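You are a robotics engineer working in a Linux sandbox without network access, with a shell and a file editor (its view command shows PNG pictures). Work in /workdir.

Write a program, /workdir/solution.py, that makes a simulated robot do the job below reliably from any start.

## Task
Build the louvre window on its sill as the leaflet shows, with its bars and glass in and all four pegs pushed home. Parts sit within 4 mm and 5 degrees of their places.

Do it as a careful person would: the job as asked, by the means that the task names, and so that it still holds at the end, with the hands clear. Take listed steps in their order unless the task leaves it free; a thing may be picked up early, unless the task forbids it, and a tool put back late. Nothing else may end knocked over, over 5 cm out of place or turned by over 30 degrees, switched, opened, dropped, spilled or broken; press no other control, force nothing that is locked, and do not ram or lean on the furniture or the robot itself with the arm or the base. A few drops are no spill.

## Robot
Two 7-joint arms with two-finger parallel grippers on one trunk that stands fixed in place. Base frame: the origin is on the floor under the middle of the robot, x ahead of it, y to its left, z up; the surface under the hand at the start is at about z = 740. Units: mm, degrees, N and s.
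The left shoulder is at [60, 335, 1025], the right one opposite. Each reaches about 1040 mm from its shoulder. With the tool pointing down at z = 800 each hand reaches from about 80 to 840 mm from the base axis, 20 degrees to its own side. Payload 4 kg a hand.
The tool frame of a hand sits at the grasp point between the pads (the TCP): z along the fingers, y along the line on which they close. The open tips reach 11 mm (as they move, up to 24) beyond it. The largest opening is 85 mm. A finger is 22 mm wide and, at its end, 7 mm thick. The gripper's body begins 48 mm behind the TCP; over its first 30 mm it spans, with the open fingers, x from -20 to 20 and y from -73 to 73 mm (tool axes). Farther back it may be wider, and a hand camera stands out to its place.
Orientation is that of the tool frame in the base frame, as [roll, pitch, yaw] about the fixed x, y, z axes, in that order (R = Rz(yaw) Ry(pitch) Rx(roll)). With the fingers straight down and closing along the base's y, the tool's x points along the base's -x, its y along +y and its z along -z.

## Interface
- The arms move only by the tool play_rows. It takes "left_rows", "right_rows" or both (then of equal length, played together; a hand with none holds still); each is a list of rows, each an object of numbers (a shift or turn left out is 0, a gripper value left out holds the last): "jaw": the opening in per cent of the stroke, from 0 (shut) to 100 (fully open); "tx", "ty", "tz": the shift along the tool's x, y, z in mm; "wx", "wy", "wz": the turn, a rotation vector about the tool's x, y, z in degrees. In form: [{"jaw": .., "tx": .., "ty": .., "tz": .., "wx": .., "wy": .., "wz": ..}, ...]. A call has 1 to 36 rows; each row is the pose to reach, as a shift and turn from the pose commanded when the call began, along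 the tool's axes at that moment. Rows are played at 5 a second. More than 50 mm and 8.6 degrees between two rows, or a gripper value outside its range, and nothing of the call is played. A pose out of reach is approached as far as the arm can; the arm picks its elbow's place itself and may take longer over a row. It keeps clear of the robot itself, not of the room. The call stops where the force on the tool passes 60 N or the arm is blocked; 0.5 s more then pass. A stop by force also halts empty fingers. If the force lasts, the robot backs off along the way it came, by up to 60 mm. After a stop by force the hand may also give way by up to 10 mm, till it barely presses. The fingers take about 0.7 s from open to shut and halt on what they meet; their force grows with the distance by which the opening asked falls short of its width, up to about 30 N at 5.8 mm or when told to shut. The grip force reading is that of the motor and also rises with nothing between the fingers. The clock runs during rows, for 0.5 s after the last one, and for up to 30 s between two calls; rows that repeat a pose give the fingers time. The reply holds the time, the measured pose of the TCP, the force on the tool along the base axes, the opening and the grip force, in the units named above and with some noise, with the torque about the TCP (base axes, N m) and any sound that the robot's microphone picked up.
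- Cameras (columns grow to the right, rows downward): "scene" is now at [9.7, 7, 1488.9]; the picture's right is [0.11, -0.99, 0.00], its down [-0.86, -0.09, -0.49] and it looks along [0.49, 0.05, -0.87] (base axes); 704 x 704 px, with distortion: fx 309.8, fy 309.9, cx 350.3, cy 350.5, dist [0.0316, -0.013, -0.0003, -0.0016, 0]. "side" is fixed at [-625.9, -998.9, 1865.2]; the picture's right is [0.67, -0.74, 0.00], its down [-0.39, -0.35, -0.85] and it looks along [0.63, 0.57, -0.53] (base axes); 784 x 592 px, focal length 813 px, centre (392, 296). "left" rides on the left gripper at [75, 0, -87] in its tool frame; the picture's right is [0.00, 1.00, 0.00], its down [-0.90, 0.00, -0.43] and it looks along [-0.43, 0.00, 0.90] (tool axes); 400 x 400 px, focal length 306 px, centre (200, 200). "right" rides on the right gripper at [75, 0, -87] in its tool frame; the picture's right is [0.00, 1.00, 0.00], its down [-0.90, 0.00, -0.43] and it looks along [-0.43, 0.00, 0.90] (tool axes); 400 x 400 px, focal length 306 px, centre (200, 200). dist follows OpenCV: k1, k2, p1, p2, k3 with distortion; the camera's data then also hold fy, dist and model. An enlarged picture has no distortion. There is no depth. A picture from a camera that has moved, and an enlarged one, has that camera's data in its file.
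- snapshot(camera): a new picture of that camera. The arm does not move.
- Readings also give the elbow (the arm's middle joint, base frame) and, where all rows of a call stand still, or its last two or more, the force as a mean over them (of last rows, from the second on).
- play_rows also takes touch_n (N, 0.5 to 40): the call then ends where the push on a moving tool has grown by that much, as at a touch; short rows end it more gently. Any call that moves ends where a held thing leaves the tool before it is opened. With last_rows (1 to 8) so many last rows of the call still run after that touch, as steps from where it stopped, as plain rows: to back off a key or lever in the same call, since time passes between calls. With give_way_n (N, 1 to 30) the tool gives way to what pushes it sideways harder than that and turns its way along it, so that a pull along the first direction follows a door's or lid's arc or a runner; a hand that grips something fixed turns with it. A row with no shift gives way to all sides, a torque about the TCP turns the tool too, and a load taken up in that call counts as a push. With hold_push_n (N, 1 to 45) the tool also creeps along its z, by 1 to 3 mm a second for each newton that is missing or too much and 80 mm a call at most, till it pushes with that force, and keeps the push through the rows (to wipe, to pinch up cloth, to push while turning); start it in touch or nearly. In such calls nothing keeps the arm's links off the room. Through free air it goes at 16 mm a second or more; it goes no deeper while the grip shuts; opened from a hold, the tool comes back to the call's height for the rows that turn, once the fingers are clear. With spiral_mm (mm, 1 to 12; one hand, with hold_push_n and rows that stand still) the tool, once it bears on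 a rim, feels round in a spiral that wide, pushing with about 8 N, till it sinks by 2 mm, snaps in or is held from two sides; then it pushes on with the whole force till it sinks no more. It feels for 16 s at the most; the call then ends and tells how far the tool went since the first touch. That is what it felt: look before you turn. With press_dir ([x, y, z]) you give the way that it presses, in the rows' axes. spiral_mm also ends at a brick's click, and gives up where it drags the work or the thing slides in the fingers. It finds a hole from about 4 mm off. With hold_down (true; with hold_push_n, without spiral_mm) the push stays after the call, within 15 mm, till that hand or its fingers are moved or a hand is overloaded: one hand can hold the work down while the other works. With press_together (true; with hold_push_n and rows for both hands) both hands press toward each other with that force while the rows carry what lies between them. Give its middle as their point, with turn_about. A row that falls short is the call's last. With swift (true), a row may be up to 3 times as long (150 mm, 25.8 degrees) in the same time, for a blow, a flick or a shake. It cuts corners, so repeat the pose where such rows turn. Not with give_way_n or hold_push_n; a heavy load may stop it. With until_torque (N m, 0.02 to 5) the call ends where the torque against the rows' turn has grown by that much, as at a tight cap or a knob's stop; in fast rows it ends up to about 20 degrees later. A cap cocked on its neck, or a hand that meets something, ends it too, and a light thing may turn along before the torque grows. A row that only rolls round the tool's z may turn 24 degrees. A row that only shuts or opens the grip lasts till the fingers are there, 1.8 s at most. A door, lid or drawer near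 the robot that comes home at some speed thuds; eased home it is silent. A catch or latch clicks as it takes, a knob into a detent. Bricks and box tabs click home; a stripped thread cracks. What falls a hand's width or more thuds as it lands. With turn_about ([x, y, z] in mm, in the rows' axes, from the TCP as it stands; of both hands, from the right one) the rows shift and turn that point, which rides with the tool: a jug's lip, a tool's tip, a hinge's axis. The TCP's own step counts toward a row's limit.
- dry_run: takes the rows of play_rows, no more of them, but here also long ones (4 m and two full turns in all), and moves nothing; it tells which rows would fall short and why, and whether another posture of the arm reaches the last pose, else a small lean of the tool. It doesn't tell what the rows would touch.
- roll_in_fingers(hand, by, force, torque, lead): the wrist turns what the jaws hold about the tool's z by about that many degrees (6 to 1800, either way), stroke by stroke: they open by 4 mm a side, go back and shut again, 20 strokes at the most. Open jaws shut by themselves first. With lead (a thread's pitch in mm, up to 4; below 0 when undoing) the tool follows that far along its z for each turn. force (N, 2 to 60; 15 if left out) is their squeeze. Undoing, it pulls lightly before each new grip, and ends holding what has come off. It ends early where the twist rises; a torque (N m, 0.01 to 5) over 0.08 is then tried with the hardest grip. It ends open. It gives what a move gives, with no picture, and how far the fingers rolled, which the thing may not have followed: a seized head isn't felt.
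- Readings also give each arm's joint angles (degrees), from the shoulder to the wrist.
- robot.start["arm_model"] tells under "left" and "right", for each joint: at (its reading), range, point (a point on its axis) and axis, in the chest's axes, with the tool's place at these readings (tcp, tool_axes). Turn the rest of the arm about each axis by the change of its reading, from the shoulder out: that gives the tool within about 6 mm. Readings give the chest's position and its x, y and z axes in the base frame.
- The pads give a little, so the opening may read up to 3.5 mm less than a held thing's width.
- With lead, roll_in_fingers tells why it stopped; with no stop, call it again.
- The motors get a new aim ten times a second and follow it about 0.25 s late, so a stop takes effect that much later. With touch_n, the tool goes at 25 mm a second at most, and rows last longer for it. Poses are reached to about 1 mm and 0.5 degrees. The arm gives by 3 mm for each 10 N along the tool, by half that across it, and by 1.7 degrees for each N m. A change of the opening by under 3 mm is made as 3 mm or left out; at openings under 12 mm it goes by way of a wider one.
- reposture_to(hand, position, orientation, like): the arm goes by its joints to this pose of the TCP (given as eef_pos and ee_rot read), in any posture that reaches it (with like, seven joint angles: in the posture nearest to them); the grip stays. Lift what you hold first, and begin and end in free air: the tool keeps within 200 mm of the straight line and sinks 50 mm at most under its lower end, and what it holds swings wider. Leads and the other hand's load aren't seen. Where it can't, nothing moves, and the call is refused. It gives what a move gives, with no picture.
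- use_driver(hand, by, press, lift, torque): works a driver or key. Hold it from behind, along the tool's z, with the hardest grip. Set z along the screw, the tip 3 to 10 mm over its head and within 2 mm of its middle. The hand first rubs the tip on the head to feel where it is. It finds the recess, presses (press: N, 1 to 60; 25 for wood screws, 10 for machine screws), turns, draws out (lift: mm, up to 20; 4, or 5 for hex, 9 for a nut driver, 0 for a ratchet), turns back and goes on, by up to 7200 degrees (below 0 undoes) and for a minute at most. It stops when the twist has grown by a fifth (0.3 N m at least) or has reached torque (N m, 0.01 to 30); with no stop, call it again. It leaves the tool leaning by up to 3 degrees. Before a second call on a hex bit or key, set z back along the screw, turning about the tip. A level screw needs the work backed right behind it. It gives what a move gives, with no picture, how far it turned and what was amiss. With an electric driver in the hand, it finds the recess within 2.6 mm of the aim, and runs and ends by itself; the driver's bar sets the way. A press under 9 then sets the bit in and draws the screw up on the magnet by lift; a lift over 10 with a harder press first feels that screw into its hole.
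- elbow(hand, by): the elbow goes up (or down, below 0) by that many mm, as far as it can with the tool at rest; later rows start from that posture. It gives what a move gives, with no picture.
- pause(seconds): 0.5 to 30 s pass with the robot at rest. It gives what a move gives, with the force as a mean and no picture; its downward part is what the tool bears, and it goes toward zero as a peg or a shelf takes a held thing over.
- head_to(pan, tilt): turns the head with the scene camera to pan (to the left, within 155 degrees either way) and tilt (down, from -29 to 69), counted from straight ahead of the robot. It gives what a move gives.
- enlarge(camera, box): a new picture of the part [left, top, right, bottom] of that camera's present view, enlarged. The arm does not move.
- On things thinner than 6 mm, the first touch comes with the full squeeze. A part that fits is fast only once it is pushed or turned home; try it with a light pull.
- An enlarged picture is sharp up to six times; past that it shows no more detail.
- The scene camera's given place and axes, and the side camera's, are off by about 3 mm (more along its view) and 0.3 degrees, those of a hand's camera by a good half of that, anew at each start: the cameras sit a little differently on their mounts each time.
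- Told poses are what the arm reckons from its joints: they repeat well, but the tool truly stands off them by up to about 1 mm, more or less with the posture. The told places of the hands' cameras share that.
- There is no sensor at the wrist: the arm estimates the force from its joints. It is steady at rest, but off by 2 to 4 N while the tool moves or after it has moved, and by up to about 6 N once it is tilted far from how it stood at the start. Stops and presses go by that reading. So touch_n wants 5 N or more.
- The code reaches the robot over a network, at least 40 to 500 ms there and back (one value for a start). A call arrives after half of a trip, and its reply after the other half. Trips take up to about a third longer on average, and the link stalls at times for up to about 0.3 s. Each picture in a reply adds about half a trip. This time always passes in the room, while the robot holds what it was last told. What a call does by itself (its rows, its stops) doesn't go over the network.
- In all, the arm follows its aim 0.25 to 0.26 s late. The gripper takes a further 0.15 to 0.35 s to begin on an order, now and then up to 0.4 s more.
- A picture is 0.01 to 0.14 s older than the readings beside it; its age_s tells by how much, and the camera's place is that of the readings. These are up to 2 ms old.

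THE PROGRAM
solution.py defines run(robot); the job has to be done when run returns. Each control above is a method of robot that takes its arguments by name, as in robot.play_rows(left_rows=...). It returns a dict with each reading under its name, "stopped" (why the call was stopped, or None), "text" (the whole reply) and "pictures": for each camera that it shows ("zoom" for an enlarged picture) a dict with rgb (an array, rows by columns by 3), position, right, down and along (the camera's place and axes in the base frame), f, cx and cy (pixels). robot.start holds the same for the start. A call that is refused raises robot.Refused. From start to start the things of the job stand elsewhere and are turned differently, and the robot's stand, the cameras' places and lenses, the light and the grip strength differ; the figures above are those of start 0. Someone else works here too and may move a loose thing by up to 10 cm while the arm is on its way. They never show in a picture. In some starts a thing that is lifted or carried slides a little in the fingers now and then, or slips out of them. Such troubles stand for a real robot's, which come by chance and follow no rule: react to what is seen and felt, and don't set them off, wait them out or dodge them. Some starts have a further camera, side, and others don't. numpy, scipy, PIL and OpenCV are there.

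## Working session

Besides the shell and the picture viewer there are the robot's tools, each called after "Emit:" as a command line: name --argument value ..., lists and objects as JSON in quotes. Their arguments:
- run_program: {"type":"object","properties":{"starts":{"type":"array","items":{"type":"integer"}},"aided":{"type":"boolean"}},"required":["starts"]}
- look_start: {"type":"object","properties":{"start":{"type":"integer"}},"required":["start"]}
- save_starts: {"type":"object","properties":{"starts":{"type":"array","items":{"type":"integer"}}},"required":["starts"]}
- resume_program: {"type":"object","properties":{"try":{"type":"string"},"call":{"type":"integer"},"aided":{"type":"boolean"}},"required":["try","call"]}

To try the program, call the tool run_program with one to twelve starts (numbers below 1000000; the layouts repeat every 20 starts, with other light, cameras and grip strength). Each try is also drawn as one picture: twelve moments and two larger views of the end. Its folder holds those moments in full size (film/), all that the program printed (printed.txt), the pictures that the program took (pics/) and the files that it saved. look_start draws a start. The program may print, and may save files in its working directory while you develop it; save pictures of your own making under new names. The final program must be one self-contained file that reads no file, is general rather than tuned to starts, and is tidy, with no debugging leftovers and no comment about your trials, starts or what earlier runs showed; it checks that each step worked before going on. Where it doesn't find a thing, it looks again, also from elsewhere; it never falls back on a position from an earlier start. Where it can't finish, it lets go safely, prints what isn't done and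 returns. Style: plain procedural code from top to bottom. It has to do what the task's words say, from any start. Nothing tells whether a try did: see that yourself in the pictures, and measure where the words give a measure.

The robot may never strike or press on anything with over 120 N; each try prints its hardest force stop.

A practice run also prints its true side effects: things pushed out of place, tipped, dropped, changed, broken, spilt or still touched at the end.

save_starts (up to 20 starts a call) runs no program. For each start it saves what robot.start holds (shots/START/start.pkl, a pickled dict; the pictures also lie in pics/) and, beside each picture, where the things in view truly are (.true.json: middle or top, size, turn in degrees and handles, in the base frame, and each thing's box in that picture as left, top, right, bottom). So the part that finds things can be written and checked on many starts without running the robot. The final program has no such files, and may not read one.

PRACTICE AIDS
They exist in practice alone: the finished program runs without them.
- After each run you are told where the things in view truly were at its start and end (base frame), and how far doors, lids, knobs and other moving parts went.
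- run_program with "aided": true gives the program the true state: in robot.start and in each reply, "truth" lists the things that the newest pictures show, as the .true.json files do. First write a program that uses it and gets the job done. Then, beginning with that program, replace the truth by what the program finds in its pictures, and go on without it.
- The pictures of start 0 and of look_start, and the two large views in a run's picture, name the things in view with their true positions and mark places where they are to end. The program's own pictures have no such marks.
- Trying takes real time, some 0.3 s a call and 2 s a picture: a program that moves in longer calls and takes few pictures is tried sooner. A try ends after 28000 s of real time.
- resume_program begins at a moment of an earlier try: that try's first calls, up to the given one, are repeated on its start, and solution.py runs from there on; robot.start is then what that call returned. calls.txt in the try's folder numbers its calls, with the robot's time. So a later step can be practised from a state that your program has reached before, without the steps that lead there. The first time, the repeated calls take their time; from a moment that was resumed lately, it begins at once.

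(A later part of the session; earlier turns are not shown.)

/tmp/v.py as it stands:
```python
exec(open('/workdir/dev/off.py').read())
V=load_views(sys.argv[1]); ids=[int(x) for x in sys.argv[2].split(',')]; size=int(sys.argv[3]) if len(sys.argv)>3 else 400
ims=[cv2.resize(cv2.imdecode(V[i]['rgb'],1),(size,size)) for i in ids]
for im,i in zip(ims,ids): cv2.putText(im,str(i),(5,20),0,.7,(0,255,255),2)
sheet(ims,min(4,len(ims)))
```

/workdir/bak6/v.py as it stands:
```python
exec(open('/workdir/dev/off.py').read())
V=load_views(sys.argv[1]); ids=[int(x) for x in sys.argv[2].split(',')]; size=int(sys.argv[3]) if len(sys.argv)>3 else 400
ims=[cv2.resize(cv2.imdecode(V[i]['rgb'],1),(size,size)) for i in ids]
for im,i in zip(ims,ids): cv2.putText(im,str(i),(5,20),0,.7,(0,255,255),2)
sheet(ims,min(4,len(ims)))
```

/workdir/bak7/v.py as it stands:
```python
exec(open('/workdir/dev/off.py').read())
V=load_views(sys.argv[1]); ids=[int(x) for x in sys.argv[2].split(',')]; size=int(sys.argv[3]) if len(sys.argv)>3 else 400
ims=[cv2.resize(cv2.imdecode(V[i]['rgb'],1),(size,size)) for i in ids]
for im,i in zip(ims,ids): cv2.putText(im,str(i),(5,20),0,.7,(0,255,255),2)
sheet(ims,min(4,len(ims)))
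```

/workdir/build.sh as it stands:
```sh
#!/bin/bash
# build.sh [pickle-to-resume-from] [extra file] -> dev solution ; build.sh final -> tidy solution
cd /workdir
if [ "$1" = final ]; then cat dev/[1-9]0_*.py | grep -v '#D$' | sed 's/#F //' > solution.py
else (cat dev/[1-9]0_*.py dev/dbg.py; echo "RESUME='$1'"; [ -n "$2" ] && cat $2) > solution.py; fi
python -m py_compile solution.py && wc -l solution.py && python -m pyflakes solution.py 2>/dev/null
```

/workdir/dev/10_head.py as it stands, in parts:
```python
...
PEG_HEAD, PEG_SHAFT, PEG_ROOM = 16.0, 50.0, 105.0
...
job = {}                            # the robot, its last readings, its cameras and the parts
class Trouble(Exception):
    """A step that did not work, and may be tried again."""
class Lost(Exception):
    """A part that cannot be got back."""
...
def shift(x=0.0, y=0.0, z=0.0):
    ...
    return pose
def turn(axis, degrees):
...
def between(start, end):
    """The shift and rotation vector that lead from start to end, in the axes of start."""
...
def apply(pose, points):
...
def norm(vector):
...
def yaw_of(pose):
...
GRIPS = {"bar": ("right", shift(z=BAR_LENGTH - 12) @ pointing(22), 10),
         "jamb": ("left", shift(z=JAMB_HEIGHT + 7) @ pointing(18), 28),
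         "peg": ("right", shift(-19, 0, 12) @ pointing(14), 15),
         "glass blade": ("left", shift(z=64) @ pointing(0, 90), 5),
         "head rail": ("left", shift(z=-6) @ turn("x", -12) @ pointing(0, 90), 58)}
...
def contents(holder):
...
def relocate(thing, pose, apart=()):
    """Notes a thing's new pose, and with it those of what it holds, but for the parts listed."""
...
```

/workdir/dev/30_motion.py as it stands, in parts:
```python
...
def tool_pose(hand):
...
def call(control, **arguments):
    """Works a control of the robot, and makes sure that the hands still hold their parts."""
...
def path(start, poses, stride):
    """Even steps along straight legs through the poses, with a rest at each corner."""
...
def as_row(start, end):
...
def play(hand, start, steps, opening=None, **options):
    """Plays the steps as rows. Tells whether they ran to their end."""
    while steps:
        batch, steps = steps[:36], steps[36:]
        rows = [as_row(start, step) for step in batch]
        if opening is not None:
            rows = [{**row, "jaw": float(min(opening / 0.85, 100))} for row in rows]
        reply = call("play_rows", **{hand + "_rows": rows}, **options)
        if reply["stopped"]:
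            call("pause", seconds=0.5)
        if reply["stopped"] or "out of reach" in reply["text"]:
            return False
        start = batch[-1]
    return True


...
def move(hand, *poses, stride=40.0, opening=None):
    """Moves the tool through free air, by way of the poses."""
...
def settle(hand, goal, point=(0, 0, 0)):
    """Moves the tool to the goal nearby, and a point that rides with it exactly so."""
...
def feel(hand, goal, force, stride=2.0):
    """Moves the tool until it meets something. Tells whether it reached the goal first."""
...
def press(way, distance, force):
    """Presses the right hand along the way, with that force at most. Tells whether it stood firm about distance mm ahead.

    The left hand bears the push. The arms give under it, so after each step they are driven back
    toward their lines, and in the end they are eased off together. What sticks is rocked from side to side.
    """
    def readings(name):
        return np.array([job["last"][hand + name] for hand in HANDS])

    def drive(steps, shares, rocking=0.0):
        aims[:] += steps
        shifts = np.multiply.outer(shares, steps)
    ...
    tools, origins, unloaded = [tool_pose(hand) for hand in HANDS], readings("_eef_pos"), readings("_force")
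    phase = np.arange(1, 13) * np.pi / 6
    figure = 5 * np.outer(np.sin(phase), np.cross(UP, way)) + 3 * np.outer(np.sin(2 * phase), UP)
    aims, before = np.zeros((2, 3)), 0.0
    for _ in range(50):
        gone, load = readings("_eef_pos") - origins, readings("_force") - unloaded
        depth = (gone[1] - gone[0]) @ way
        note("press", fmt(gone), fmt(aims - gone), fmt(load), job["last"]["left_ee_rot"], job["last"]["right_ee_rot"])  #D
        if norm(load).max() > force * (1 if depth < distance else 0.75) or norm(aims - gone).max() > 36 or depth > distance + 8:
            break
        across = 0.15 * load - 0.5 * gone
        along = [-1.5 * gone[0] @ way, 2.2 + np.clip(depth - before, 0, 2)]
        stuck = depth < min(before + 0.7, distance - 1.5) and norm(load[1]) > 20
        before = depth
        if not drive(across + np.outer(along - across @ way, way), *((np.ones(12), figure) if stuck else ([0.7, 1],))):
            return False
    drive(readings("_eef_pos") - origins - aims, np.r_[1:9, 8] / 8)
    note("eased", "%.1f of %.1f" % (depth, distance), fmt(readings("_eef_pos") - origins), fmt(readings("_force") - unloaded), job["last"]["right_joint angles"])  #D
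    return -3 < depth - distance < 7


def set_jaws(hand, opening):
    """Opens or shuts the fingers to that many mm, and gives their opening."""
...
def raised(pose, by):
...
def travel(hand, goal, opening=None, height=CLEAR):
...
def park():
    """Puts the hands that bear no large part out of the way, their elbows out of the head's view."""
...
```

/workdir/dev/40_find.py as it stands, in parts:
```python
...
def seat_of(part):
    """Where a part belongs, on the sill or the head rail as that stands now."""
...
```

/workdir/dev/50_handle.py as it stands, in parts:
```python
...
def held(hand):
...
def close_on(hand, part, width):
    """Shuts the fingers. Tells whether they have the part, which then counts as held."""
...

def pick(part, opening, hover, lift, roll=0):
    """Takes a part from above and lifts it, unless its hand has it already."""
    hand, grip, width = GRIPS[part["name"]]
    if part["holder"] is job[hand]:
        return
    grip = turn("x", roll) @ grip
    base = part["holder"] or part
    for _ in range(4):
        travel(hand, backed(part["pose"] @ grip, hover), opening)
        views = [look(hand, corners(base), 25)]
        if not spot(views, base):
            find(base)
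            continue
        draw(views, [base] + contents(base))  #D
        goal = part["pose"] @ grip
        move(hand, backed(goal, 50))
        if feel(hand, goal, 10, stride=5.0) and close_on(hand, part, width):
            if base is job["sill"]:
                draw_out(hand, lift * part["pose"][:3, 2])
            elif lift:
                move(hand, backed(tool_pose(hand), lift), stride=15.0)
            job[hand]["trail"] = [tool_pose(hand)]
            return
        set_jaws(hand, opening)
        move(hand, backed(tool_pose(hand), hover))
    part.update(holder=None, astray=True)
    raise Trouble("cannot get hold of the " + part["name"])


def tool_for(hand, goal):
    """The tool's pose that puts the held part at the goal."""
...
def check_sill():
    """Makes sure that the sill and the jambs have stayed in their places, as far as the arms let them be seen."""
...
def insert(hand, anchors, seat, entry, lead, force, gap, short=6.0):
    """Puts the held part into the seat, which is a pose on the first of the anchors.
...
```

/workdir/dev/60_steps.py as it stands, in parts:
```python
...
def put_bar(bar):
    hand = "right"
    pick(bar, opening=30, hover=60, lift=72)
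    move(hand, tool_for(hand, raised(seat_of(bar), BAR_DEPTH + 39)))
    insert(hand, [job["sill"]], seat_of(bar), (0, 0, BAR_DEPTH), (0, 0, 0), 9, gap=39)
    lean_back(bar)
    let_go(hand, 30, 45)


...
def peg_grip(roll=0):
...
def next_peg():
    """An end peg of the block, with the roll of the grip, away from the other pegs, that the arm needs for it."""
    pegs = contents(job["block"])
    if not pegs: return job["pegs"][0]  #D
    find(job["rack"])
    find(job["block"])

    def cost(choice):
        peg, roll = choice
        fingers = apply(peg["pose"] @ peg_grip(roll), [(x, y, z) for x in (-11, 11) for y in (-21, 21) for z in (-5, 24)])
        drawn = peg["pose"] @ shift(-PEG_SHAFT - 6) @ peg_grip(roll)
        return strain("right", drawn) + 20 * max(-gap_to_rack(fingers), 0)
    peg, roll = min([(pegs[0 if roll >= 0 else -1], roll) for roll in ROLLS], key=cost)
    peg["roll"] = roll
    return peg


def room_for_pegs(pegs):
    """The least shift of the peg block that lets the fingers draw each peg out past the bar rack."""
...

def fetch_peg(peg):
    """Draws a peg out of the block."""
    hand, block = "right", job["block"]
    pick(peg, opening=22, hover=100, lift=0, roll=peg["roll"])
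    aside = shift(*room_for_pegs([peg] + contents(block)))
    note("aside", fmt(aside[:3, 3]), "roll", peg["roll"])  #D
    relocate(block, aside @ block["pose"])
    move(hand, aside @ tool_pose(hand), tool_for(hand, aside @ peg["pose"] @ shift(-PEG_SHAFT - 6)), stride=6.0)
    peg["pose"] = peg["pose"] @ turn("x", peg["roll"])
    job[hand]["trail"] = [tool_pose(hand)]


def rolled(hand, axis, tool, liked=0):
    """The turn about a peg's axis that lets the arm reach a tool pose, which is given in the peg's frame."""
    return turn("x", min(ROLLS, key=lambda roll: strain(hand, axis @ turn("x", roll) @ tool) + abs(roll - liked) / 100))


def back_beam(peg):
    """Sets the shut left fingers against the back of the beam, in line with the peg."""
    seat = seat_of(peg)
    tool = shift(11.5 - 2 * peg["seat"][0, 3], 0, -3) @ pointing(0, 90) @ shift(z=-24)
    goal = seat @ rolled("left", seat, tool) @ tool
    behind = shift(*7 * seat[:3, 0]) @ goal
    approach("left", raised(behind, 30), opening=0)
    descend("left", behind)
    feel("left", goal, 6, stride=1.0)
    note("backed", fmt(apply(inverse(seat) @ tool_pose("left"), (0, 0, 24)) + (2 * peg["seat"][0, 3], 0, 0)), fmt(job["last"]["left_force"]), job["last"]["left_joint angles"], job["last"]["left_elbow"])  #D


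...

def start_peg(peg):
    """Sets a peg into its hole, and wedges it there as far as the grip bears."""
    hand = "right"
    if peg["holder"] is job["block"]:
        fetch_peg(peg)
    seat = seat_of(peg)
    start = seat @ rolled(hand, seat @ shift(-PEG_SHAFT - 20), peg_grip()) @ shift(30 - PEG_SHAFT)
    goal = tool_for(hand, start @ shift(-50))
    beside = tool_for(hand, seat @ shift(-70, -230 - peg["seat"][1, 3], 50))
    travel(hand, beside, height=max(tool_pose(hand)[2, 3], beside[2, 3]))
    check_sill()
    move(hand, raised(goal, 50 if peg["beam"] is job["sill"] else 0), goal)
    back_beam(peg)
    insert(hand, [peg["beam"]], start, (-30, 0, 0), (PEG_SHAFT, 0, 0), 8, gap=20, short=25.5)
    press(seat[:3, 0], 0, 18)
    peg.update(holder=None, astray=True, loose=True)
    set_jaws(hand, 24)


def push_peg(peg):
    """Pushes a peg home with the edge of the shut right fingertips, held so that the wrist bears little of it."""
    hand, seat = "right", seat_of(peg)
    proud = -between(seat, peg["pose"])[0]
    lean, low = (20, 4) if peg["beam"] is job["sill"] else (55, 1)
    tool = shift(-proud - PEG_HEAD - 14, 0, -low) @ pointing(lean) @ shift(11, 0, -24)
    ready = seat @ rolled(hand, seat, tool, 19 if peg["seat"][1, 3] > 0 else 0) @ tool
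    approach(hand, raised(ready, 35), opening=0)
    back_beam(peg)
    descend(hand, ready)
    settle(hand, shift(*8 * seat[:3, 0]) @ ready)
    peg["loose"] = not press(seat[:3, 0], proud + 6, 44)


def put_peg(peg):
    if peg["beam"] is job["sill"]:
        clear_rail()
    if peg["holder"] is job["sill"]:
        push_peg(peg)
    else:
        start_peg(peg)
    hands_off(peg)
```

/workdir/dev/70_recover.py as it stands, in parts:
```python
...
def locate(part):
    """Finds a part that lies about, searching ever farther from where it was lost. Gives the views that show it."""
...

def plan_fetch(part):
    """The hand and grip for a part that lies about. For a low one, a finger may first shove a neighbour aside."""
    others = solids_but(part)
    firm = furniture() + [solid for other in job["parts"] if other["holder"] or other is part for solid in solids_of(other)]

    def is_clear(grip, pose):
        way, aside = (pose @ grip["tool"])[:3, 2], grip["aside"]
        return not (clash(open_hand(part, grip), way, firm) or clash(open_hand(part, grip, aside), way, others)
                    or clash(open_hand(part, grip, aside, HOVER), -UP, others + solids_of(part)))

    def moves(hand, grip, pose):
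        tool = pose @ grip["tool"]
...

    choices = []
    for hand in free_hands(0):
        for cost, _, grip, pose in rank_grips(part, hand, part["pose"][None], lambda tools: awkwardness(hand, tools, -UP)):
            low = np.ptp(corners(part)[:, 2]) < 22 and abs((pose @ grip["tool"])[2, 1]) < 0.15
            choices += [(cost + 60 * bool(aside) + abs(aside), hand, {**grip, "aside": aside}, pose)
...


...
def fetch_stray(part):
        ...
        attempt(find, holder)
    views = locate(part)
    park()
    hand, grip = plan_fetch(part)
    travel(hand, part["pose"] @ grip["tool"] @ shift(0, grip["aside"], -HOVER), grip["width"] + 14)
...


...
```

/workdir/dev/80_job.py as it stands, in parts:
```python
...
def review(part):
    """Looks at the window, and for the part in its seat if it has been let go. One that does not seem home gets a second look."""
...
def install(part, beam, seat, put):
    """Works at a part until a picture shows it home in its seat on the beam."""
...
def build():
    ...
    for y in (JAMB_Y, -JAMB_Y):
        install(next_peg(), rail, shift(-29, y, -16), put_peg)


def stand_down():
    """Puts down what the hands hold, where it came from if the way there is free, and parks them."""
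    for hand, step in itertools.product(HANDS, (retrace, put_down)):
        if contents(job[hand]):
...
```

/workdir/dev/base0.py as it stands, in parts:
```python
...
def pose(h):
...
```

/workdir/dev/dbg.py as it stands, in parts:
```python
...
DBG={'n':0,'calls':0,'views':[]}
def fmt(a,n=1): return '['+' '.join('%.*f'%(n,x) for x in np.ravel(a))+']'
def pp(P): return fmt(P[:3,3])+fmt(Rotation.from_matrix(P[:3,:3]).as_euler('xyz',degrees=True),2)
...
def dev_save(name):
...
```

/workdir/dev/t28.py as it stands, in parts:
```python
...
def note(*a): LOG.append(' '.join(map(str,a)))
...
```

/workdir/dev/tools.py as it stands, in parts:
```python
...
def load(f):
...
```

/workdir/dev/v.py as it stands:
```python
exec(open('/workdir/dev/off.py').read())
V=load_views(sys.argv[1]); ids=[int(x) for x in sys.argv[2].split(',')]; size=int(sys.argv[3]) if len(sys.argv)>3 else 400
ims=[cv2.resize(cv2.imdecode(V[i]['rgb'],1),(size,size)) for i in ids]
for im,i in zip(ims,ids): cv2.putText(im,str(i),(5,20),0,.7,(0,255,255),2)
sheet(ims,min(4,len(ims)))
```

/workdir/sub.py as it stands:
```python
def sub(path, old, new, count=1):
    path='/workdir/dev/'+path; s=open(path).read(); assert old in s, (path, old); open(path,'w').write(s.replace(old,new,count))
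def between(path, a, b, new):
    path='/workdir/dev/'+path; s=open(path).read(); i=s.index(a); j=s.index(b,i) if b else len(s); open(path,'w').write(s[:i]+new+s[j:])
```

```bash
cd /workdir; grep "probe\|SAVE\| in \|>" runs/073_start101/log.txt | cut -c1-200; python dev/v.py 073_start101 9,10 500
```

```text
1    > play_rows ('r', '[448.8 -85.5 1013.7]', '[4.4 1.5 0.2]', 14.7) stopped in row 18 (right hand): TOUCH
2 probe r 45 net 72 x -47 False [-45.4 0.6 0.1 44.2 -0.4 -0.5] [4.5 1.3 0.3] [-0.34 0.29 0.30] [-0.6 0.0 -1.0]
3 probe r 45 net 72 x -47 True [-46.9 0.2 0.5 45.2 0.0 -0.1] [5.4 2.7 0.3] [-0.37 0.41 0.23] [-0.5 0.9 -0.8]
4    > play_rows ('r', '[454.8 -85.6 1013.6]', '[0.0 0.3 0.5]', 14.7) stopped in row 7 (right hand): TOUCH
5 probe r 45 net 72 x -22 False [-39.4 0.2 0.1 45.0 0.2 0.1] [-0.3 0.5 0.2] [-0.44 0.11 0.11] [-2.5 0.2 1.4]
6    > play_rows ('r', '[456.5 -85.2 1013.8]', '[-0.6 0.0 -0.2]', 14.4) stopped in row 5 (right hand): TOUCH
7 probe r 45 net 72 x -22 False [-37.7 0.4 0.2 44.9 0.3 0.2] [-0.5 -0.1 0.0] [-0.39 0.24 0.11] [0.8 0.5 0.8]
stopped in row 5 (right hand): the force on the tool changed by as much as was asked; the commanded pose now lies on the row's line, as far along as the tool got
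7 ==== SAVE trouble7 call 7
```

```bash
cd /workdir; cat > dev/hook2.py <<'E'
def dev_hook():
    hand='right'
    peg=held(hand); seat = seat_of(peg)
    def truth():
        job['robot'].snapshot(camera='right')
        t=min([t for t in DBG['truth'] if 'peg' in t['name']],key=lambda t:norm(np.array(t['centre'])-apply(peg['pose'],(17,0,0))))
        return t['yaw'],t.get('tilt'),t['centre']
    def go(x,r):
        move(hand,tool_for(hand,seat@turn('x',r)@shift(x)),stride=3.0)
        b=between(seat,peg['pose'])
        note('probe r',r,'net',r-peg['roll'],'x',x,fmt(b),fmt(job['last']['right_force']),fmt(job['last']['right_wrist_torque'],2),fmt(job['last']['left_force']))
        return abs(b[0]-x)<1.8
    go(-90,0)
    for p in (0,-35,25):
        move(hand,tool_for(hand,seat@shift(-110)@turn('y',p))); note('probe truth',p,truth(),pp(peg['pose']))
    go(-60,0); go(-53,0); go(-22,0)
    for r in (45,51,57,63,69,75):
        if not(go(-47,r) and go(-35,r)): note('probe',truth()); raise Lost('bit')
    for r in (40,0,-10,-20,-27,-34,-41,-48):
        if not(go(-30,r) and go(-24,r)): raise Lost('bit deep')
    for r in range(-12,-50,-3):
        if not(go(-47,r) and go(-35,r)): break
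    raise Lost('done')
def stand_down(): pass
def dev_trouble(): pass
E
./build.sh /workdir/runs/072_start101/job_inserted.pkl dev/hook2.py
```

```text
1948 solution.py
```

Emit:
resume_program --try "072_start101" --call 610 --aided true

```text
start 101: the program ran to its end; ended at 1275 s after 13 calls; force stops 0; side effects: vent peg3 is still touched; vent head is still touched; picture: runs/074_start101/film.png
truly, at the start (base frame, mm): window sill middle [602.0, 60.0, 760.0], turned -92.0 degrees; left jamb middle [464.0, 300.0, 885.0], turned -87.0 degrees; right jamb middle [583.0, 319.0, 885.0], turned -87.0 degrees; burglar bar middle [372.0, -192.0, 875.0], turned -99.0 degrees; burglar bar middle [415.0, -193.0, 875.0], turned -99.0 degrees; burglar bar middle [455.0, -205.0, 875.0], turned -99.0 degrees; burglar bar middle [498.0, -206.0, 875.0], turned -99.0 degrees; burglar bar middle [537.0, -217.0, 875.0], turned -99.0 degrees; glass blade middle [488.0, 497.0, 788.0], turned -14.0 degrees; glass blade middle [479.0, 463.0, 788.0], turned -14.0 degrees; glass blade middle [470.0, 428.0, 788.0], turned -14.0 degrees; head rail middle [443.0, 63.0, 756.0], turned -79.0 degrees; frame peg middle [421.0, -322.0, 763.0], turned -117.0 degrees; frame peg middle [407.0, -350.0, 763.0], turned -117.0 degrees; frame peg middle [393.0, -379.0, 763.0], turned -117.0 degrees; frame peg middle [378.0, -407.0, 763.0], turned -117.0 degrees
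truly, at the end (base frame, mm): window sill middle [557.0, 74.0, 760.0], turned -83.0 degrees; left jamb middle [507.0, 201.0, 885.0], turned -83.0 degrees; right jamb middle [540.0, -61.0, 885.0], turned -83.0 degrees; burglar bar middle [533.0, 160.0, 877.0], turned -75.0 degrees; burglar bar middle [538.0, 116.0, 877.0], turned -74.0 degrees; burglar bar middle [544.0, 72.0, 877.0], turned -74.0 degrees; burglar bar middle [549.0, 29.0, 877.0], turned -74.0 degrees; burglar bar middle [555.0, -15.0, 877.0], turned -74.0 degrees; glass blade middle [512.0, 68.0, 951.0], turned -83.0 degrees; glass blade middle [512.0, 68.0, 885.0], turned -83.0 degrees; glass blade middle [511.0, 70.0, 819.0], turned -83.0 degrees; head rail middle [525.0, 71.0, 1006.0], turned -83.0 degrees; frame peg middle [477.0, 204.0, 764.0], turned -76.0 degrees; frame peg middle [528.0, -69.0, 764.0], turned -83.0 degrees; frame peg middle [492.0, 207.0, 1004.0], turned -83.0 degrees; frame peg middle [489.0, -73.0, 1005.0], turned -39.0 degrees
Stopping, as bit.
Not in place: peg.
```

```bash
cd /workdir; grep "probe\|SAVE\| in \|>" runs/074_start101/log.txt | cut -c1-200
```

```text
1 probe r 0 net 27 x -90 [-90.1 0.5 0.1 0.0 -0.2 -0.0] [3.1 0.6 -0.6] [-0.17 0.39 -0.14] [0.6 1.5 -0.1]
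3 probe truth 0 (-83.0, 91, [419.0, -82.0, 1004.0]) [402.8 -83.7 1005.1][0.03 -0.09 6.74]
5 probe truth -35 (-56.0, 125, [416.0, -82.0, 1014.0]) [402.7 -83.4 1005.4][-0.11 -34.89 6.76]
7 probe truth 25 (-104.0, 65, [418.0, -83.0, 998.0]) [403.4 -84.2 1005.9][0.01 25.01 6.84]
8 probe r 0 net 27 x -60 [-60.7 0.2 -0.2 -0.2 -0.3 -0.3] [2.1 -0.9 0.7] [-0.22 0.34 0.09] [0.0 0.9 0.0]
9 probe r 0 net 27 x -53 [-52.2 -0.2 -0.2 -0.2 0.2 0.2] [0.5 0.4 0.6] [-0.42 0.09 -0.15] [0.0 1.1 -0.1]
10 probe r 0 net 27 x -22 [-22.2 0.4 -0.0 0.3 0.2 0.3] [1.0 -0.4 -0.3] [-0.51 0.07 -0.19] [-0.1 1.1 -0.1]
11 probe r 45 net 72 x -47 [-46.8 0.0 0.4 45.1 -0.6 -0.2] [4.5 0.7 1.1] [-0.30 0.41 0.29] [-1.0 0.6 0.7]
12    > play_rows ('r', '[454.8 -84.8 1012.4]', '[-6.8 -0.9 2.1]', 14.4) 
12 probe r 45 net 72 x -35 [-39.5 1.1 -1.3 44.9 0.5 0.4] [-6.8 -0.9 2.1] [-0.47 -0.06 0.02] [4.3 2.1 0.5]
13 probe (-39.0, 93, [489.0, -73.0, 1005.0])
```

```bash
cd /workdir; cat > dev/hook2.py <<'E'
def dev_hook():
    hand='right'
    peg=held(hand); seat = seat_of(peg)
    def go(x,r):
        move(hand,tool_for(hand,seat@turn('x',r)@shift(x)),stride=3.0)
        b=between(seat,peg['pose'])
        note('probe r',r,'true',r+42,'x',x,fmt(b),fmt(job['last']['right_force']),fmt(job['last']['right_wrist_torque'],2),fmt(job['last']['left_force']))
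        return abs(b[0]-x)<1.8
    for r in range(-21,-56,-3):
        if not(go(-26,r) and go(-20,r)):
            go(-12,r); go(-30,r); go(-36,r); go(-44,r); go(-48,r); go(-30,r)
            raise Lost('bit deep')
    for r in range(-20,-50,-2):
        if not(go(-47,r) and go(-35,r)): break
    go(-28,r); go(-44,r); go(-48,r); go(-30,r)
    raise Lost('done')
def stand_down(): pass
def dev_trouble(): pass
E
./build.sh /workdir/runs/072_start101/job_inserted.pkl dev/hook2.py
```

```text
1941 solution.py
```

Emit:
resume_program --try "072_start101" --call 610

```text
start 101: the program ran to its end; ended at 1322 s after 43 calls; force stops 0; side effects: vent peg3 is still touched; vent head is still touched; picture: runs/075_start101/film.png
truly, at the start (base frame, mm): window sill middle [602.0, 60.0, 760.0], turned -92.0 degrees; left jamb middle [464.0, 300.0, 885.0], turned -87.0 degrees; right jamb middle [583.0, 319.0, 885.0], turned -87.0 degrees; burglar bar middle [372.0, -192.0, 875.0], turned -99.0 degrees; burglar bar middle [415.0, -193.0, 875.0], turned -99.0 degrees; burglar bar middle [455.0, -205.0, 875.0], turned -99.0 degrees; burglar bar middle [498.0, -206.0, 875.0], turned -99.0 degrees; burglar bar middle [537.0, -217.0, 875.0], turned -99.0 degrees; glass blade middle [488.0, 497.0, 788.0], turned -14.0 degrees; glass blade middle [479.0, 463.0, 788.0], turned -14.0 degrees; glass blade middle [470.0, 428.0, 788.0], turned -14.0 degrees; head rail middle [443.0, 63.0, 756.0], turned -79.0 degrees; frame peg middle [421.0, -322.0, 763.0], turned -117.0 degrees; frame peg middle [407.0, -350.0, 763.0], turned -117.0 degrees; frame peg middle [393.0, -379.0, 763.0], turned -117.0 degrees; frame peg middle [378.0, -407.0, 763.0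], turned -117.0 degrees
truly, at the end (base frame, mm): window sill middle [557.0, 74.0, 760.0], turned -83.0 degrees; left jamb middle [507.0, 201.0, 885.0], turned -83.0 degrees; right jamb middle [539.0, -62.0, 885.0], turned -83.0 degrees; burglar bar middle [533.0, 160.0, 877.0], turned -74.0 degrees; burglar bar middle [539.0, 116.0, 877.0], turned -74.0 degrees; burglar bar middle [544.0, 72.0, 877.0], turned -74.0 degrees; burglar bar middle [549.0, 29.0, 877.0], turned -74.0 degrees; burglar bar middle [554.0, -15.0, 877.0], turned -74.0 degrees; glass blade middle [511.0, 68.0, 951.0], turned -83.0 degrees; glass blade middle [511.0, 68.0, 885.0], turned -83.0 degrees; glass blade middle [511.0, 70.0, 819.0], turned -83.0 degrees; head rail middle [525.0, 70.0, 1006.0], turned -83.0 degrees; frame peg middle [477.0, 204.0, 764.0], turned -76.0 degrees; frame peg middle [528.0, -69.0, 764.0], turned -83.0 degrees; frame peg middle [481.0, 205.0, 1004.0], turned -79.0 degrees; frame peg middle [494.0, -73.0, 1005.0], turned -83.0 degrees
Stopping, as done.
Not in place: peg.
```

```bash
cd /workdir; grep "probe\|SAVE\| in \|>" runs/075_start101/log.txt | cut -c1-200
```

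```text
1 probe r -21 true 21 x -26 [-25.8 0.7 0.4 -21.0 -0.1 -0.5] [3.5 0.0 0.2] [-0.27 0.35 -0.30] [0.8 1.2 0.4]
2 probe r -21 true 21 x -20 [-20.4 -0.9 -0.1 -20.9 -0.2 0.0] [0.7 -0.2 -0.1] [-0.47 0.22 -0.15] [0.5 1.5 0.1]
3 probe r -24 true 18 x -26 [-25.8 0.3 -0.1 -24.2 0.2 0.2] [4.7 -0.4 -0.6] [-0.33 0.63 -0.35] [0.8 1.3 0.0]
4 probe r -24 true 18 x -20 [-20.1 0.0 -0.1 -24.2 0.2 0.2] [2.3 -0.2 0.5] [-0.31 0.27 -0.21] [0.6 1.4 0.0]
5 probe r -27 true 15 x -26 [-26.3 0.4 0.4 -26.9 -0.3 0.0] [3.4 -1.0 0.2] [-0.16 0.46 -0.27] [0.5 1.0 0.3]
6 probe r -27 true 15 x -20 [-19.8 -0.2 -0.2 -26.9 0.2 -0.4] [2.4 -1.3 0.2] [-0.35 0.19 -0.05] [0.4 1.2 0.0]
7 probe r -30 true 12 x -26 [-26.2 -0.4 -0.1 -29.6 0.1 0.2] [4.5 0.4 -0.3] [-0.28 0.64 -0.30] [0.6 1.4 0.0]
8 probe r -30 true 12 x -20 [-20.1 0.1 0.1 -30.1 -0.3 0.0] [2.4 -1.0 0.1] [-0.31 0.30 -0.23] [0.4 1.1 0.0]
9 probe r -33 true 9 x -26 [-25.7 -0.0 0.2 -33.4 0.0 0.1] [4.2 -1.3 -0.7] [-0.14 0.40 -0.37] [0.7 1.3 0.1]
10 probe r -33 true 9 x -20 [-19.6 -0.5 -0.2 -32.9 0.0 0.1] [2.1 -0.6 -0.9] [-0.55 0.17 -0.14] [0.5 1.4 0.0]
11 probe r -36 true 6 x -26 [-25.9 0.5 0.2 -36.0 0.1 -0.3] [3.5 -1.3 -0.8] [-0.27 0.38 -0.24] [0.5 1.2 0.0]
12 probe r -36 true 6 x -20 [-20.6 0.0 -0.3 -36.0 -0.1 0.2] [1.2 -1.7 -0.5] [-0.23 0.18 -0.11] [0.4 1.5 0.2]
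13 probe r -39 true 3 x -26 [-26.0 0.3 -0.3 -39.2 0.1 -0.1] [4.0 -0.6 -0.7] [-0.37 0.42 -0.31] [0.5 1.4 0.1]
14 probe r -39 true 3 x -20 [-19.6 -0.7 0.6 -39.1 0.2 -0.1] [1.5 -1.6 -0.3] [-0.33 0.20 -0.15] [0.4 1.4 0.0]
15 probe r -42 true 0 x -26 [-26.0 0.3 -0.1 -41.8 0.0 0.1] [3.8 -1.6 -0.7] [-0.49 0.38 -0.50] [0.5 1.4 -0.1]
16 probe r -42 true 0 x -20 [-20.3 0.5 -0.4 -41.8 0.0 0.2] [1.1 -2.0 -0.1] [-0.23 0.14 -0.03] [0.5 1.3 0.1]
17 probe r -45 true -3 x -26 [-26.2 -0.3 -0.0 -45.3 -0.4 -0.0] [4.8 -1.7 -0.3] [-0.28 0.59 -0.37] [0.3 1.3 0.1]
18 probe r -45 true -3 x -20 [-19.9 -0.2 -0.1 -45.3 0.3 -0.3] [2.9 -1.3 -0.7] [-0.30 0.22 -0.28] [0.3 1.5 0.0]
19 probe r -48 true -6 x -26 [-25.8 0.5 0.0 -47.6 0.1 0.0] [3.6 -2.0 0.1] [-0.20 0.45 -0.24] [0.3 1.1 0.1]
20 probe r -48 true -6 x -20 [-20.0 -1.0 0.6 -48.1 -0.3 -0.2] [3.2 -2.2 0.4] [-0.29 0.37 -0.20] [0.2 1.3 0.1]
21 probe r -51 true -9 x -26 [-26.3 0.7 -0.3 -51.0 0.0 -0.1] [5.2 -1.9 0.0] [-0.17 0.47 -0.57] [0.5 1.3 0.3]
22 probe r -51 true -9 x -20 [-19.7 -0.3 -0.4 -51.1 -0.0 -0.1] [2.3 -1.4 0.2] [-0.44 0.19 -0.17] [0.4 1.0 0.1]
23 probe r -54 true -12 x -26 [-25.6 0.8 0.6 -54.0 -0.0 0.2] [4.3 -1.2 -1.1] [-0.30 0.36 -0.43] [0.3 1.1 0.2]
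24 probe r -54 true -12 x -20 [-20.4 -0.6 -0.4 -53.9 -0.0 0.3] [2.5 -1.9 -0.7] [-0.41 0.33 -0.19] [0.2 1.3 -0.2]
25 probe r -20 true 22 x -47 [-47.4 0.3 0.5 -20.1 0.0 -0.0] [3.7 -0.1 -0.7] [-0.34 0.64 -0.29] [-1.0 1.7 -1.9]
26 probe r -20 true 22 x -35 [-34.5 -0.0 -0.8 -20.1 0.0 -0.0] [1.1 -1.3 1.3] [-0.21 0.22 -0.13] [-1.1 1.8 -1.7]
27 probe r -22 true 20 x -47 [-47.3 -0.0 0.2 -21.9 -0.1 0.0] [4.3 -1.4 -0.1] [-0.06 0.55 -0.20] [-0.9 1.7 -1.8]
28 probe r -22 true 20 x -35 [-34.7 -0.2 0.2 -21.9 -0.1 0.0] [0.4 -1.1 -0.8] [-0.42 0.00 -0.05] [-1.1 1.7 -1.9]
29 probe r -24 true 18 x -47 [-47.5 0.7 -0.2 -23.9 0.4 0.1] [4.0 -0.9 0.5] [-0.05 0.51 -0.20] [-1.0 1.5 -1.6]
30 probe r -24 true 18 x -35 [-34.6 -0.5 0.1 -23.9 -0.1 -0.0] [1.7 -0.7 -0.3] [-0.39 0.29 -0.16] [-1.1 1.7 -1.8]
31 probe r -26 true 16 x -47 [-46.8 -0.1 0.2 -26.2 -0.2 -0.1] [4.0 -1.1 -1.5] [-0.22 0.52 -0.38] [-0.9 1.7 -1.6]
32 probe r -26 true 16 x -35 [-35.4 0.1 0.3 -26.2 -0.2 -0.1] [1.3 -1.0 1.2] [-0.28 0.17 -0.10] [-1.0 1.8 -1.5]
33 probe r -28 true 14 x -47 [-46.7 0.0 -0.5 -27.7 0.1 -0.0] [3.7 0.1 -0.2] [-0.33 0.45 -0.29] [-1.0 1.6 -1.9]
34 probe r -28 true 14 x -35 [-35.3 -0.0 0.2 -28.2 0.2 -0.0] [1.9 -2.0 0.1] [-0.24 0.21 -0.09] [-1.2 1.7 -1.8]
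35 probe r -30 true 12 x -47 [-46.8 -0.0 -0.0 -30.0 0.1 0.1] [4.6 0.1 0.4] [-0.26 0.58 -0.29] [-1.2 1.5 -1.6]
36 probe r -30 true 12 x -35 [-34.7 0.3 -0.3 -30.0 -0.3 -0.0] [1.5 -0.2 -0.3] [-0.45 0.20 -0.18] [-1.3 1.6 -1.7]
37 probe r -32 true 10 x -47 [-47.2 0.1 0.4 -31.9 -0.1 0.0] [2.5 -0.5 -0.5] [-0.28 0.28 -0.27] [-1.2 1.6 -1.8]
38 probe r -32 true 10 x -35 [-35.2 0.2 -0.5 -32.0 0.0 0.1] [1.6 -0.6 -0.6] [-0.40 0.21 -0.21] [0.0 1.8 -1.2]
39    > play_rows ('r', '[447.5 -71.5 1014.7]', '[10.3 -0.1 -0.5]', 14.4) 
39 probe r -34 true 8 x -47 [-45.0 0.5 -0.2 -34.1 -0.1 0.1] [10.3 -0.1 -0.5] [-0.20 0.46 -0.27] [-0.6 1.6 -1.2]
40 probe r -34 true 8 x -28 [-33.3 0.3 0.3 -34.2 0.4 -0.3] [-5.8 -2.4 0.8] [-0.48 0.13 -0.26] [5.7 2.3 0.0]
41 probe r -34 true 8 x -44 [-40.4 -0.5 -0.1 -34.1 -0.1 0.1] [5.4 -0.8 0.0] [-0.17 0.34 -0.34] [-1.2 0.2 -0.3]
42    > play_rows ('r', '[446.5 -72.6 1015.1]', '[10.8 0.5 -3.5]', 14.4) 
42 probe r -34 true 8 x -48 [-46.2 -0.4 0.1 -34.0 0.0 0.3] [10.8 0.5 -3.5] [-0.32 0.52 -0.30] [-1.0 0.3 -0.1]
43 probe r -34 true 8 x -30 [-34.9 0.1 -0.2 -33.8 0.2 -0.3] [-4.5 -2.0 -0.4] [-0.55 0.23 -0.18] [1.3 0.3 -0.4]
```

```bash
cd /workdir; grep SAVE runs/071_start100/log.txt | tail -4; cat > dev/hook2.py <<'E'
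def press(way,distance,force):
    dev_save('pressing')
    for k in range(2):
        t=tool_pose('right')
        r=call('play_rows',left_rows=[{'tx':0.0}]*2,right_rows=[as_row(t,shift(*way*2.2*s)@t) for s in(.7,1)])
        note('TEXT',r['stopped'],r['text'])
    t=tool_pose('right'); r=call('play_rows',right_rows=[as_row(t,shift(*way*2.2*s)@t) for s in(.7,1)]); note('TEXT',r['stopped'],r['text'])
    raise Lost('x')
def stand_down(): pass
def dev_trouble(): pass
E
./build.sh /workdir/runs/071_start100/job_peg3_0.pkl dev/hook2.py
```

```text
433 ==== SAVE head_rail1_0 call 433
523 ==== SAVE peg3_0 call 523
574 ==== SAVE peg3_1 call 574
678 ==== SAVE trouble678 call 678
1933 solution.py
```

Emit:
resume_program --try "071_start100" --call 523

```text
start 100: the program ran to its end; ended at 1076 s after 22 calls; force stops 0; side effects: vent peg1 is still touched; vent head is still touched; picture: runs/076_start100/film.png
truly, at the start (base frame, mm): window sill middle [533.0, 62.0, 760.0], turned -93.0 degrees; left jamb middle [460.0, 317.0, 885.0], turned -95.0 degrees; right jamb middle [581.0, 319.0, 885.0], turned -95.0 degrees; burglar bar middle [413.0, -220.0, 875.0], turned -87.0 degrees; burglar bar middle [456.0, -213.0, 875.0], turned -87.0 degrees; burglar bar middle [497.0, -215.0, 875.0], turned -87.0 degrees; burglar bar middle [539.0, -208.0, 875.0], turned -87.0 degrees; burglar bar middle [581.0, -210.0, 875.0], turned -87.0 degrees; glass blade middle [579.0, 511.0, 788.0], turned 15.0 degrees; glass blade middle [589.0, 476.0, 788.0], turned 15.0 degrees; glass blade middle [598.0, 441.0, 788.0], turned 15.0 degrees; head rail middle [393.0, 63.0, 756.0], turned -90.0 degrees; frame peg middle [627.0, -328.0, 763.0], turned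 -115.0 degrees; frame peg middle [613.0, -356.0, 763.0], turned -115.0 degrees; frame peg middle [600.0, -385.0, 763.0], turned -115.0 degrees; frame peg middle [586.0, -414.0, 763.0], turned -115.0 degrees
truly, at the end (base frame, mm): window sill middle [535.0, 62.0, 760.0], turned -93.0 degrees; left jamb middle [509.0, 196.0, 885.0], turned -93.0 degrees; right jamb middle [495.0, -69.0, 885.0], turned -93.0 degrees; burglar bar middle [527.0, 150.0, 877.0], turned -79.0 degrees; burglar bar middle [525.0, 106.0, 877.0], turned -80.0 degrees; burglar bar middle [522.0, 62.0, 877.0], turned -77.0 degrees; burglar bar middle [520.0, 19.0, 877.0], turned -85.0 degrees; burglar bar middle [517.0, -26.0, 877.0], turned -84.0 degrees; glass blade middle [490.0, 65.0, 951.0], turned -93.0 degrees; glass blade middle [490.0, 64.0, 885.0], turned -93.0 degrees; glass blade middle [490.0, 63.0, 819.0], turned -93.0 degrees; head rail middle [502.0, 63.0, 1006.0], turned -93.0 degrees; frame peg middle [627.0, -327.0, 763.0], turned -117.0 degrees; frame peg middle [474.0, 204.0, 1005.0], turned -93.0 degrees; frame peg middle [483.0, -75.0, 765.0], turned -93.0 degrees; frame peg middle [498.0, 203.0, 765.0], turned -94.0 degrees
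Stopping, as x.
Not in place: peg, peg.
```

```bash
cd /workdir; grep -A24 "TEXT" runs/076_start100/log.txt | grep -v "^left_\(w\|g\|f\|ee\)\|^right_\(w\|g\|f\|ee_\)\|^chest\|^head" | cut -c1-420
```

```text
20 TEXT None time_s: 1073.7
left_joint angles: [0.7, 30.4, -24.5, 72.1, 12.4, 80.0, 68.4]
left_elbow: [271.0, 333.0, 1389.0]
right_eef_pos: [437.9, 206.2, 1016.4]
right_joint angles: [69.6, 46.9, 25.2, 44.5, -6.2, 83.2, 124.1]
right_elbow: [173.9, -43.0, 1310.0]
left joints allow a turn about the tool's z of: [140.0, 0.0]
right joints allow a turn about the tool's z of: [0.0, 0.0]
21 TEXT None time_s: 1074.9
left_joint angles: [0.7, 30.4, -24.5, 72.1, 12.4, 80.0, 68.4]
left_elbow: [271.0, 333.0, 1389.0]
right_eef_pos: [437.9, 206.2, 1016.4]
right_joint angles: [69.6, 46.9, 25.2, 44.5, -6.2, 83.2, 124.1]
right_elbow: [173.9, -43.0, 1310.0]
left joints allow a turn about the tool's z of: [140.0, 0.0]
right joints allow a turn about the tool's z of: [0.0, 0.0]
22 TEXT None time_s: 1076.1
left_joint angles: [0.7, 30.4, -24.5, 72.1, 12.4, 80.0, 68.4]
left_elbow: [271.0, 333.0, 1389.0]
right_eef_pos: [437.9, 206.2, 1016.4]
right_joint angles: [69.6, 46.9, 25.2, 44.5, -6.2, 83.2, 124.1]
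right_elbow: [173.9, -43.0, 1310.0]
right joints allow a turn about the tool's z of: [0.0, 0.0]
22 GAVE UP x
```

```bash
cd /workdir; python - <<'E'
import sys; sys.path.insert(0,'/workdir')
from sub import *
sub('30_motion.py','''with that force at most. Tells whether it stood firm about distance mm ahead.

''','''with that force at most, to about distance mm ahead.

    Gives how much farther than that it went, or nan if it met no resistance there.
''')
sub('30_motion.py','''        if norm(load).max() > force * (1 if depth < distance else 0.75) or norm(aims - gone).max() > 36 or depth > distance + 8:
            break
''','''        lag, push = (aims - gone)[1] @ way, -load[1] @ way
        if norm(load).max() > force * (1 if depth < distance else 0.75) or depth > distance + 8:
            break
        if norm(aims - gone).max() > 36 or lag > 2 * norm(load[1]) + 6:
            break
''')
sub('30_motion.py','''            return False
    drive(readings''','''            return np.nan
    drive(readings''')
sub('30_motion.py','''"%.1f of %.1f" % (depth, distance),''','''"%.1f of %.1f lag %.1f push %.1f" % (depth, distance, lag, push),''')
sub('30_motion.py','''    return -3 < depth - distance < 7
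''','''    return depth - distance if lag > 2 and push > 3 else np.nan
''')
sub('60_steps.py','''not press(seat[:3, 0], proud + 6, 44)''','''not -3 < press(seat[:3, 0], proud + 6, 44) < 7''')
sub('50_handle.py','''def pick(part, opening, hover, lift, roll=0):
    """Takes a part from above and lifts it, unless its hand has it already."""''','''def pick(part, opening, hover, lift, about=np.eye(4)):
    """Takes a part from above and lifts it, unless its hand has it already. For a round part, the grip may be turned about it."""''')
sub('50_handle.py','''    grip = turn("x", roll) @ grip
''','''    grip = about @ grip
''')
sub('50_handle.py','''            if base is job["sill"]:
                draw_out''','''            part["pose"] = part["pose"] @ about
            if lift and base is job["sill"]:
                draw_out''')
sub('60_steps.py','''    pick(bar, opening=30, hover=60, lift=72)
''','''    pick(bar, opening=30, hover=60, lift=72, about=turn("z", yaw_of(bar["seat"]) * (bar["holder"] is job["rack"])))
''')
between('60_steps.py','def fetch_peg','def rolled','''def fetch_peg(peg):
    """Draws a peg out of the block, or out of a hole in which it lies slack."""
    hand, holder = "right", peg["holder"]
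    pick(peg, opening=22, hover=100, lift=0, about=turn("x", peg["roll"]))
    aside = shift(*room_for_pegs([peg] + contents(holder))) if holder is job["block"] else np.eye(4)
    note("aside", fmt(aside[:3, 3]), "roll", peg["roll"])  #D
    relocate(holder, aside @ holder["pose"])
    move(hand, aside @ tool_pose(hand), tool_for(hand, aside @ peg["pose"] @ shift(-PEG_SHAFT - 6)), stride=6.0)
    job[hand]["trail"] = [tool_pose(hand)]


''')
sub('60_steps.py','''rolled("left", seat, tool) @ tool''','''rolled("left", seat, tool, -19 if peg["seat"][1, 3] > 0 else 0) @ tool''')
between('60_steps.py','def start_peg','def push_peg','''def regrip_peg(peg, roll):
    """Leaves a peg in its hole and takes it again, with the hand rolled about it."""
    hand = "right"
    peg["holder"] = job["sill"]
    set_jaws(hand, 22)
    peg["pose"] = peg["pose"] @ turn("x", roll)
    settle(hand, peg["pose"] @ peg_grip())
    if not close_on(hand, peg, GRIPS["peg"][2]):
        set_jaws(hand, 24)
        raise Trouble("cannot get hold of the peg again")


def wedge_peg(peg, start):
    """Presses the held peg a little way into its hole. One that goes in slack would not stay, so it is turned until it bites."""
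    hand, way = "right", start[:3, 0]
    for roll in (0,) + 8 * (28, 14, 0):
        if roll == 28:
            regrip_peg(peg, roll)
        if feel(hand, shift(*-way * (32 + between(start, peg["pose"])[0])) @ tool_pose(hand), 9, stride=4.0):
            insert(hand, [peg["beam"]], start @ turn("x", roll), (-12, 0, 0), (PEG_SHAFT, 0, 0), 8, gap=20, short=7.5)
        if np.isfinite(press(way, min(4 - between(start, peg["pose"])[0], 0), 18)):
            return


def start_peg(peg):
    """Brings a peg to its hole, and wedges it there as far as the grip bears."""
    hand = "right"
    if peg["holder"] is not job[hand]:
        fetch_peg(peg)
    peg.update(slack=True, loose=True, roll=10)
    seat = seat_of(peg)
    start = seat @ rolled(hand, seat @ shift(-PEG_SHAFT - 20), peg_grip()) @ shift(12 - PEG_SHAFT)
    goal = tool_for(hand, start @ shift(-32))
    beside = tool_for(hand, seat @ shift(-70, -230 - peg["seat"][1, 3], 50))
    travel(hand, beside, height=max(tool_pose(hand)[2, 3], beside[2, 3]))
    check_sill()
    move(hand, raised(goal, 50 if peg["beam"] is job["sill"] else 0), goal)
    back_beam(peg)
    wedge_peg(peg, start)
    peg.update(holder=None, astray=True, slack=False)
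    set_jaws(hand, 24)


''')
sub('60_steps.py','''    if peg["holder"] is job["sill"]:
        push_peg''','''    if peg["holder"] is job["sill"] and not peg["slack"]:
        push_peg''')
sub('80_job.py','''        install(next_peg(), rail, shift(-29, y, -16), put_peg)
''','''        install(next_peg(), rail, shift(-29, y, -16), put_peg)
    for peg in job["pegs"]:
        review(peg)
        if not peg["home"]:
            install(peg, peg["beam"], peg["seat"], put_peg)
''')
sub('70_recover.py','def plan_fetch(part):','def plan_fetch(part, former):')
sub('70_recover.py','''    """The hand and grip for a part that lies about. For a low one, a finger may first shove a neighbour aside."""
''','''    """The hand and grip for a part that lies about, rather one like the tool's former pose.

    For a low part, a finger may first shove a neighbour aside.
    """
''')
sub('70_recover.py','''            low = np.ptp(''','''            cost += 15 - 5 * np.sum((former * (pose @ grip["tool"]))[:3, :3])
            low = np.ptp(''')
sub('70_recover.py','''    views = locate(part)
    park()
    hand, grip = plan_fetch(part)''','''    former = part["pose"] @ GRIPS[part["name"]][1]
    views = locate(part)
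    park()
    hand, grip = plan_fetch(part, former)''')
sub('t21.py','plan_fetch(part)',"plan_fetch(part,GRIPS[part['name']][1])")
E
grep -n '"slack"\|loose' dev/*0_*.py | cut -c1-170
```

```text
dev/40_find.py:149:        part.update(holder=job["sill"], astray=False, home=max(abs(off[0]), abs(off[1]) - 1, off[2]) < 2.5 and not part.get("loose"))
dev/60_steps.py:239:    peg.update(slack=True, loose=True, roll=10)
dev/60_steps.py:264:    peg["loose"] = not -3 < press(seat[:3, 0], proud + 6, 44) < 7
dev/60_steps.py:270:    if peg["holder"] is job["sill"] and not peg["slack"]:
```

```bash
cd /workdir; python - <<'E'
import sys; sys.path.insert(0,'/workdir')
from sub import *
sub('60_steps.py','''    peg["roll"] = roll
''','''    peg.update(roll=roll, slack=True)
''')
E
./build.sh /workdir/runs/071_start100/job_peg3_0.pkl
```

```text
1960 solution.py
```

Emit:
resume_program --try "071_start100" --call 523

```text
start 100: the program ran to its end; ended at 1348 s after 184 calls; force stops 0; side effects: none; picture: runs/077_start100/film.png
truly, at the start (base frame, mm): window sill middle [533.0, 62.0, 760.0], turned -93.0 degrees; left jamb middle [460.0, 317.0, 885.0], turned -95.0 degrees; right jamb middle [581.0, 319.0, 885.0], turned -95.0 degrees; burglar bar middle [413.0, -220.0, 875.0], turned -87.0 degrees; burglar bar middle [456.0, -213.0, 875.0], turned -87.0 degrees; burglar bar middle [497.0, -215.0, 875.0], turned -87.0 degrees; burglar bar middle [539.0, -208.0, 875.0], turned -87.0 degrees; burglar bar middle [581.0, -210.0, 875.0], turned -87.0 degrees; glass blade middle [579.0, 511.0, 788.0], turned 15.0 degrees; glass blade middle [589.0, 476.0, 788.0], turned 15.0 degrees; glass blade middle [598.0, 441.0, 788.0], turned 15.0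 degrees; head rail middle [393.0, 63.0, 756.0], turned -90.0 degrees; frame peg middle [627.0, -328.0, 763.0], turned -115.0 degrees; frame peg middle [613.0, -356.0, 763.0], turned -115.0 degrees; frame peg middle [600.0, -385.0, 763.0], turned -115.0 degrees; frame peg middle [586.0, -414.0, 763.0], turned -115.0 degrees
truly, at the end (base frame, mm): window sill middle [535.0, 62.0, 760.0], turned -93.0 degrees; left jamb middle [509.0, 196.0, 885.0], turned -93.0 degrees; right jamb middle [495.0, -69.0, 885.0], turned -93.0 degrees; burglar bar middle [527.0, 150.0, 877.0], turned -79.0 degrees; burglar bar middle [525.0, 106.0, 877.0], turned -80.0 degrees; burglar bar middle [522.0, 62.0, 877.0], turned -77.0 degrees; burglar bar middle [520.0, 19.0, 877.0], turned -85.0 degrees; burglar bar middle [518.0, -26.0, 877.0], turned -84.0 degrees; glass blade middle [490.0, 65.0, 951.0], turned -93.0 degrees; glass blade middle [490.0, 64.0, 885.0], turned -93.0 degrees; glass blade middle [490.0, 64.0, 819.0], turned -93.0 degrees; head rail middle [503.0, 64.0, 1006.0], turned -93.0 degrees; frame peg middle [484.0, -73.0, 1004.0], turned -94.0 degrees; frame peg middle [498.0, 204.0, 1004.0], turned -94.0 degrees; frame peg middle [483.0, -75.0, 765.0], turned -93.0 degrees; frame peg middle [498.0, 203.0, 765.0], turned -94.0 degrees
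The window is built.
```

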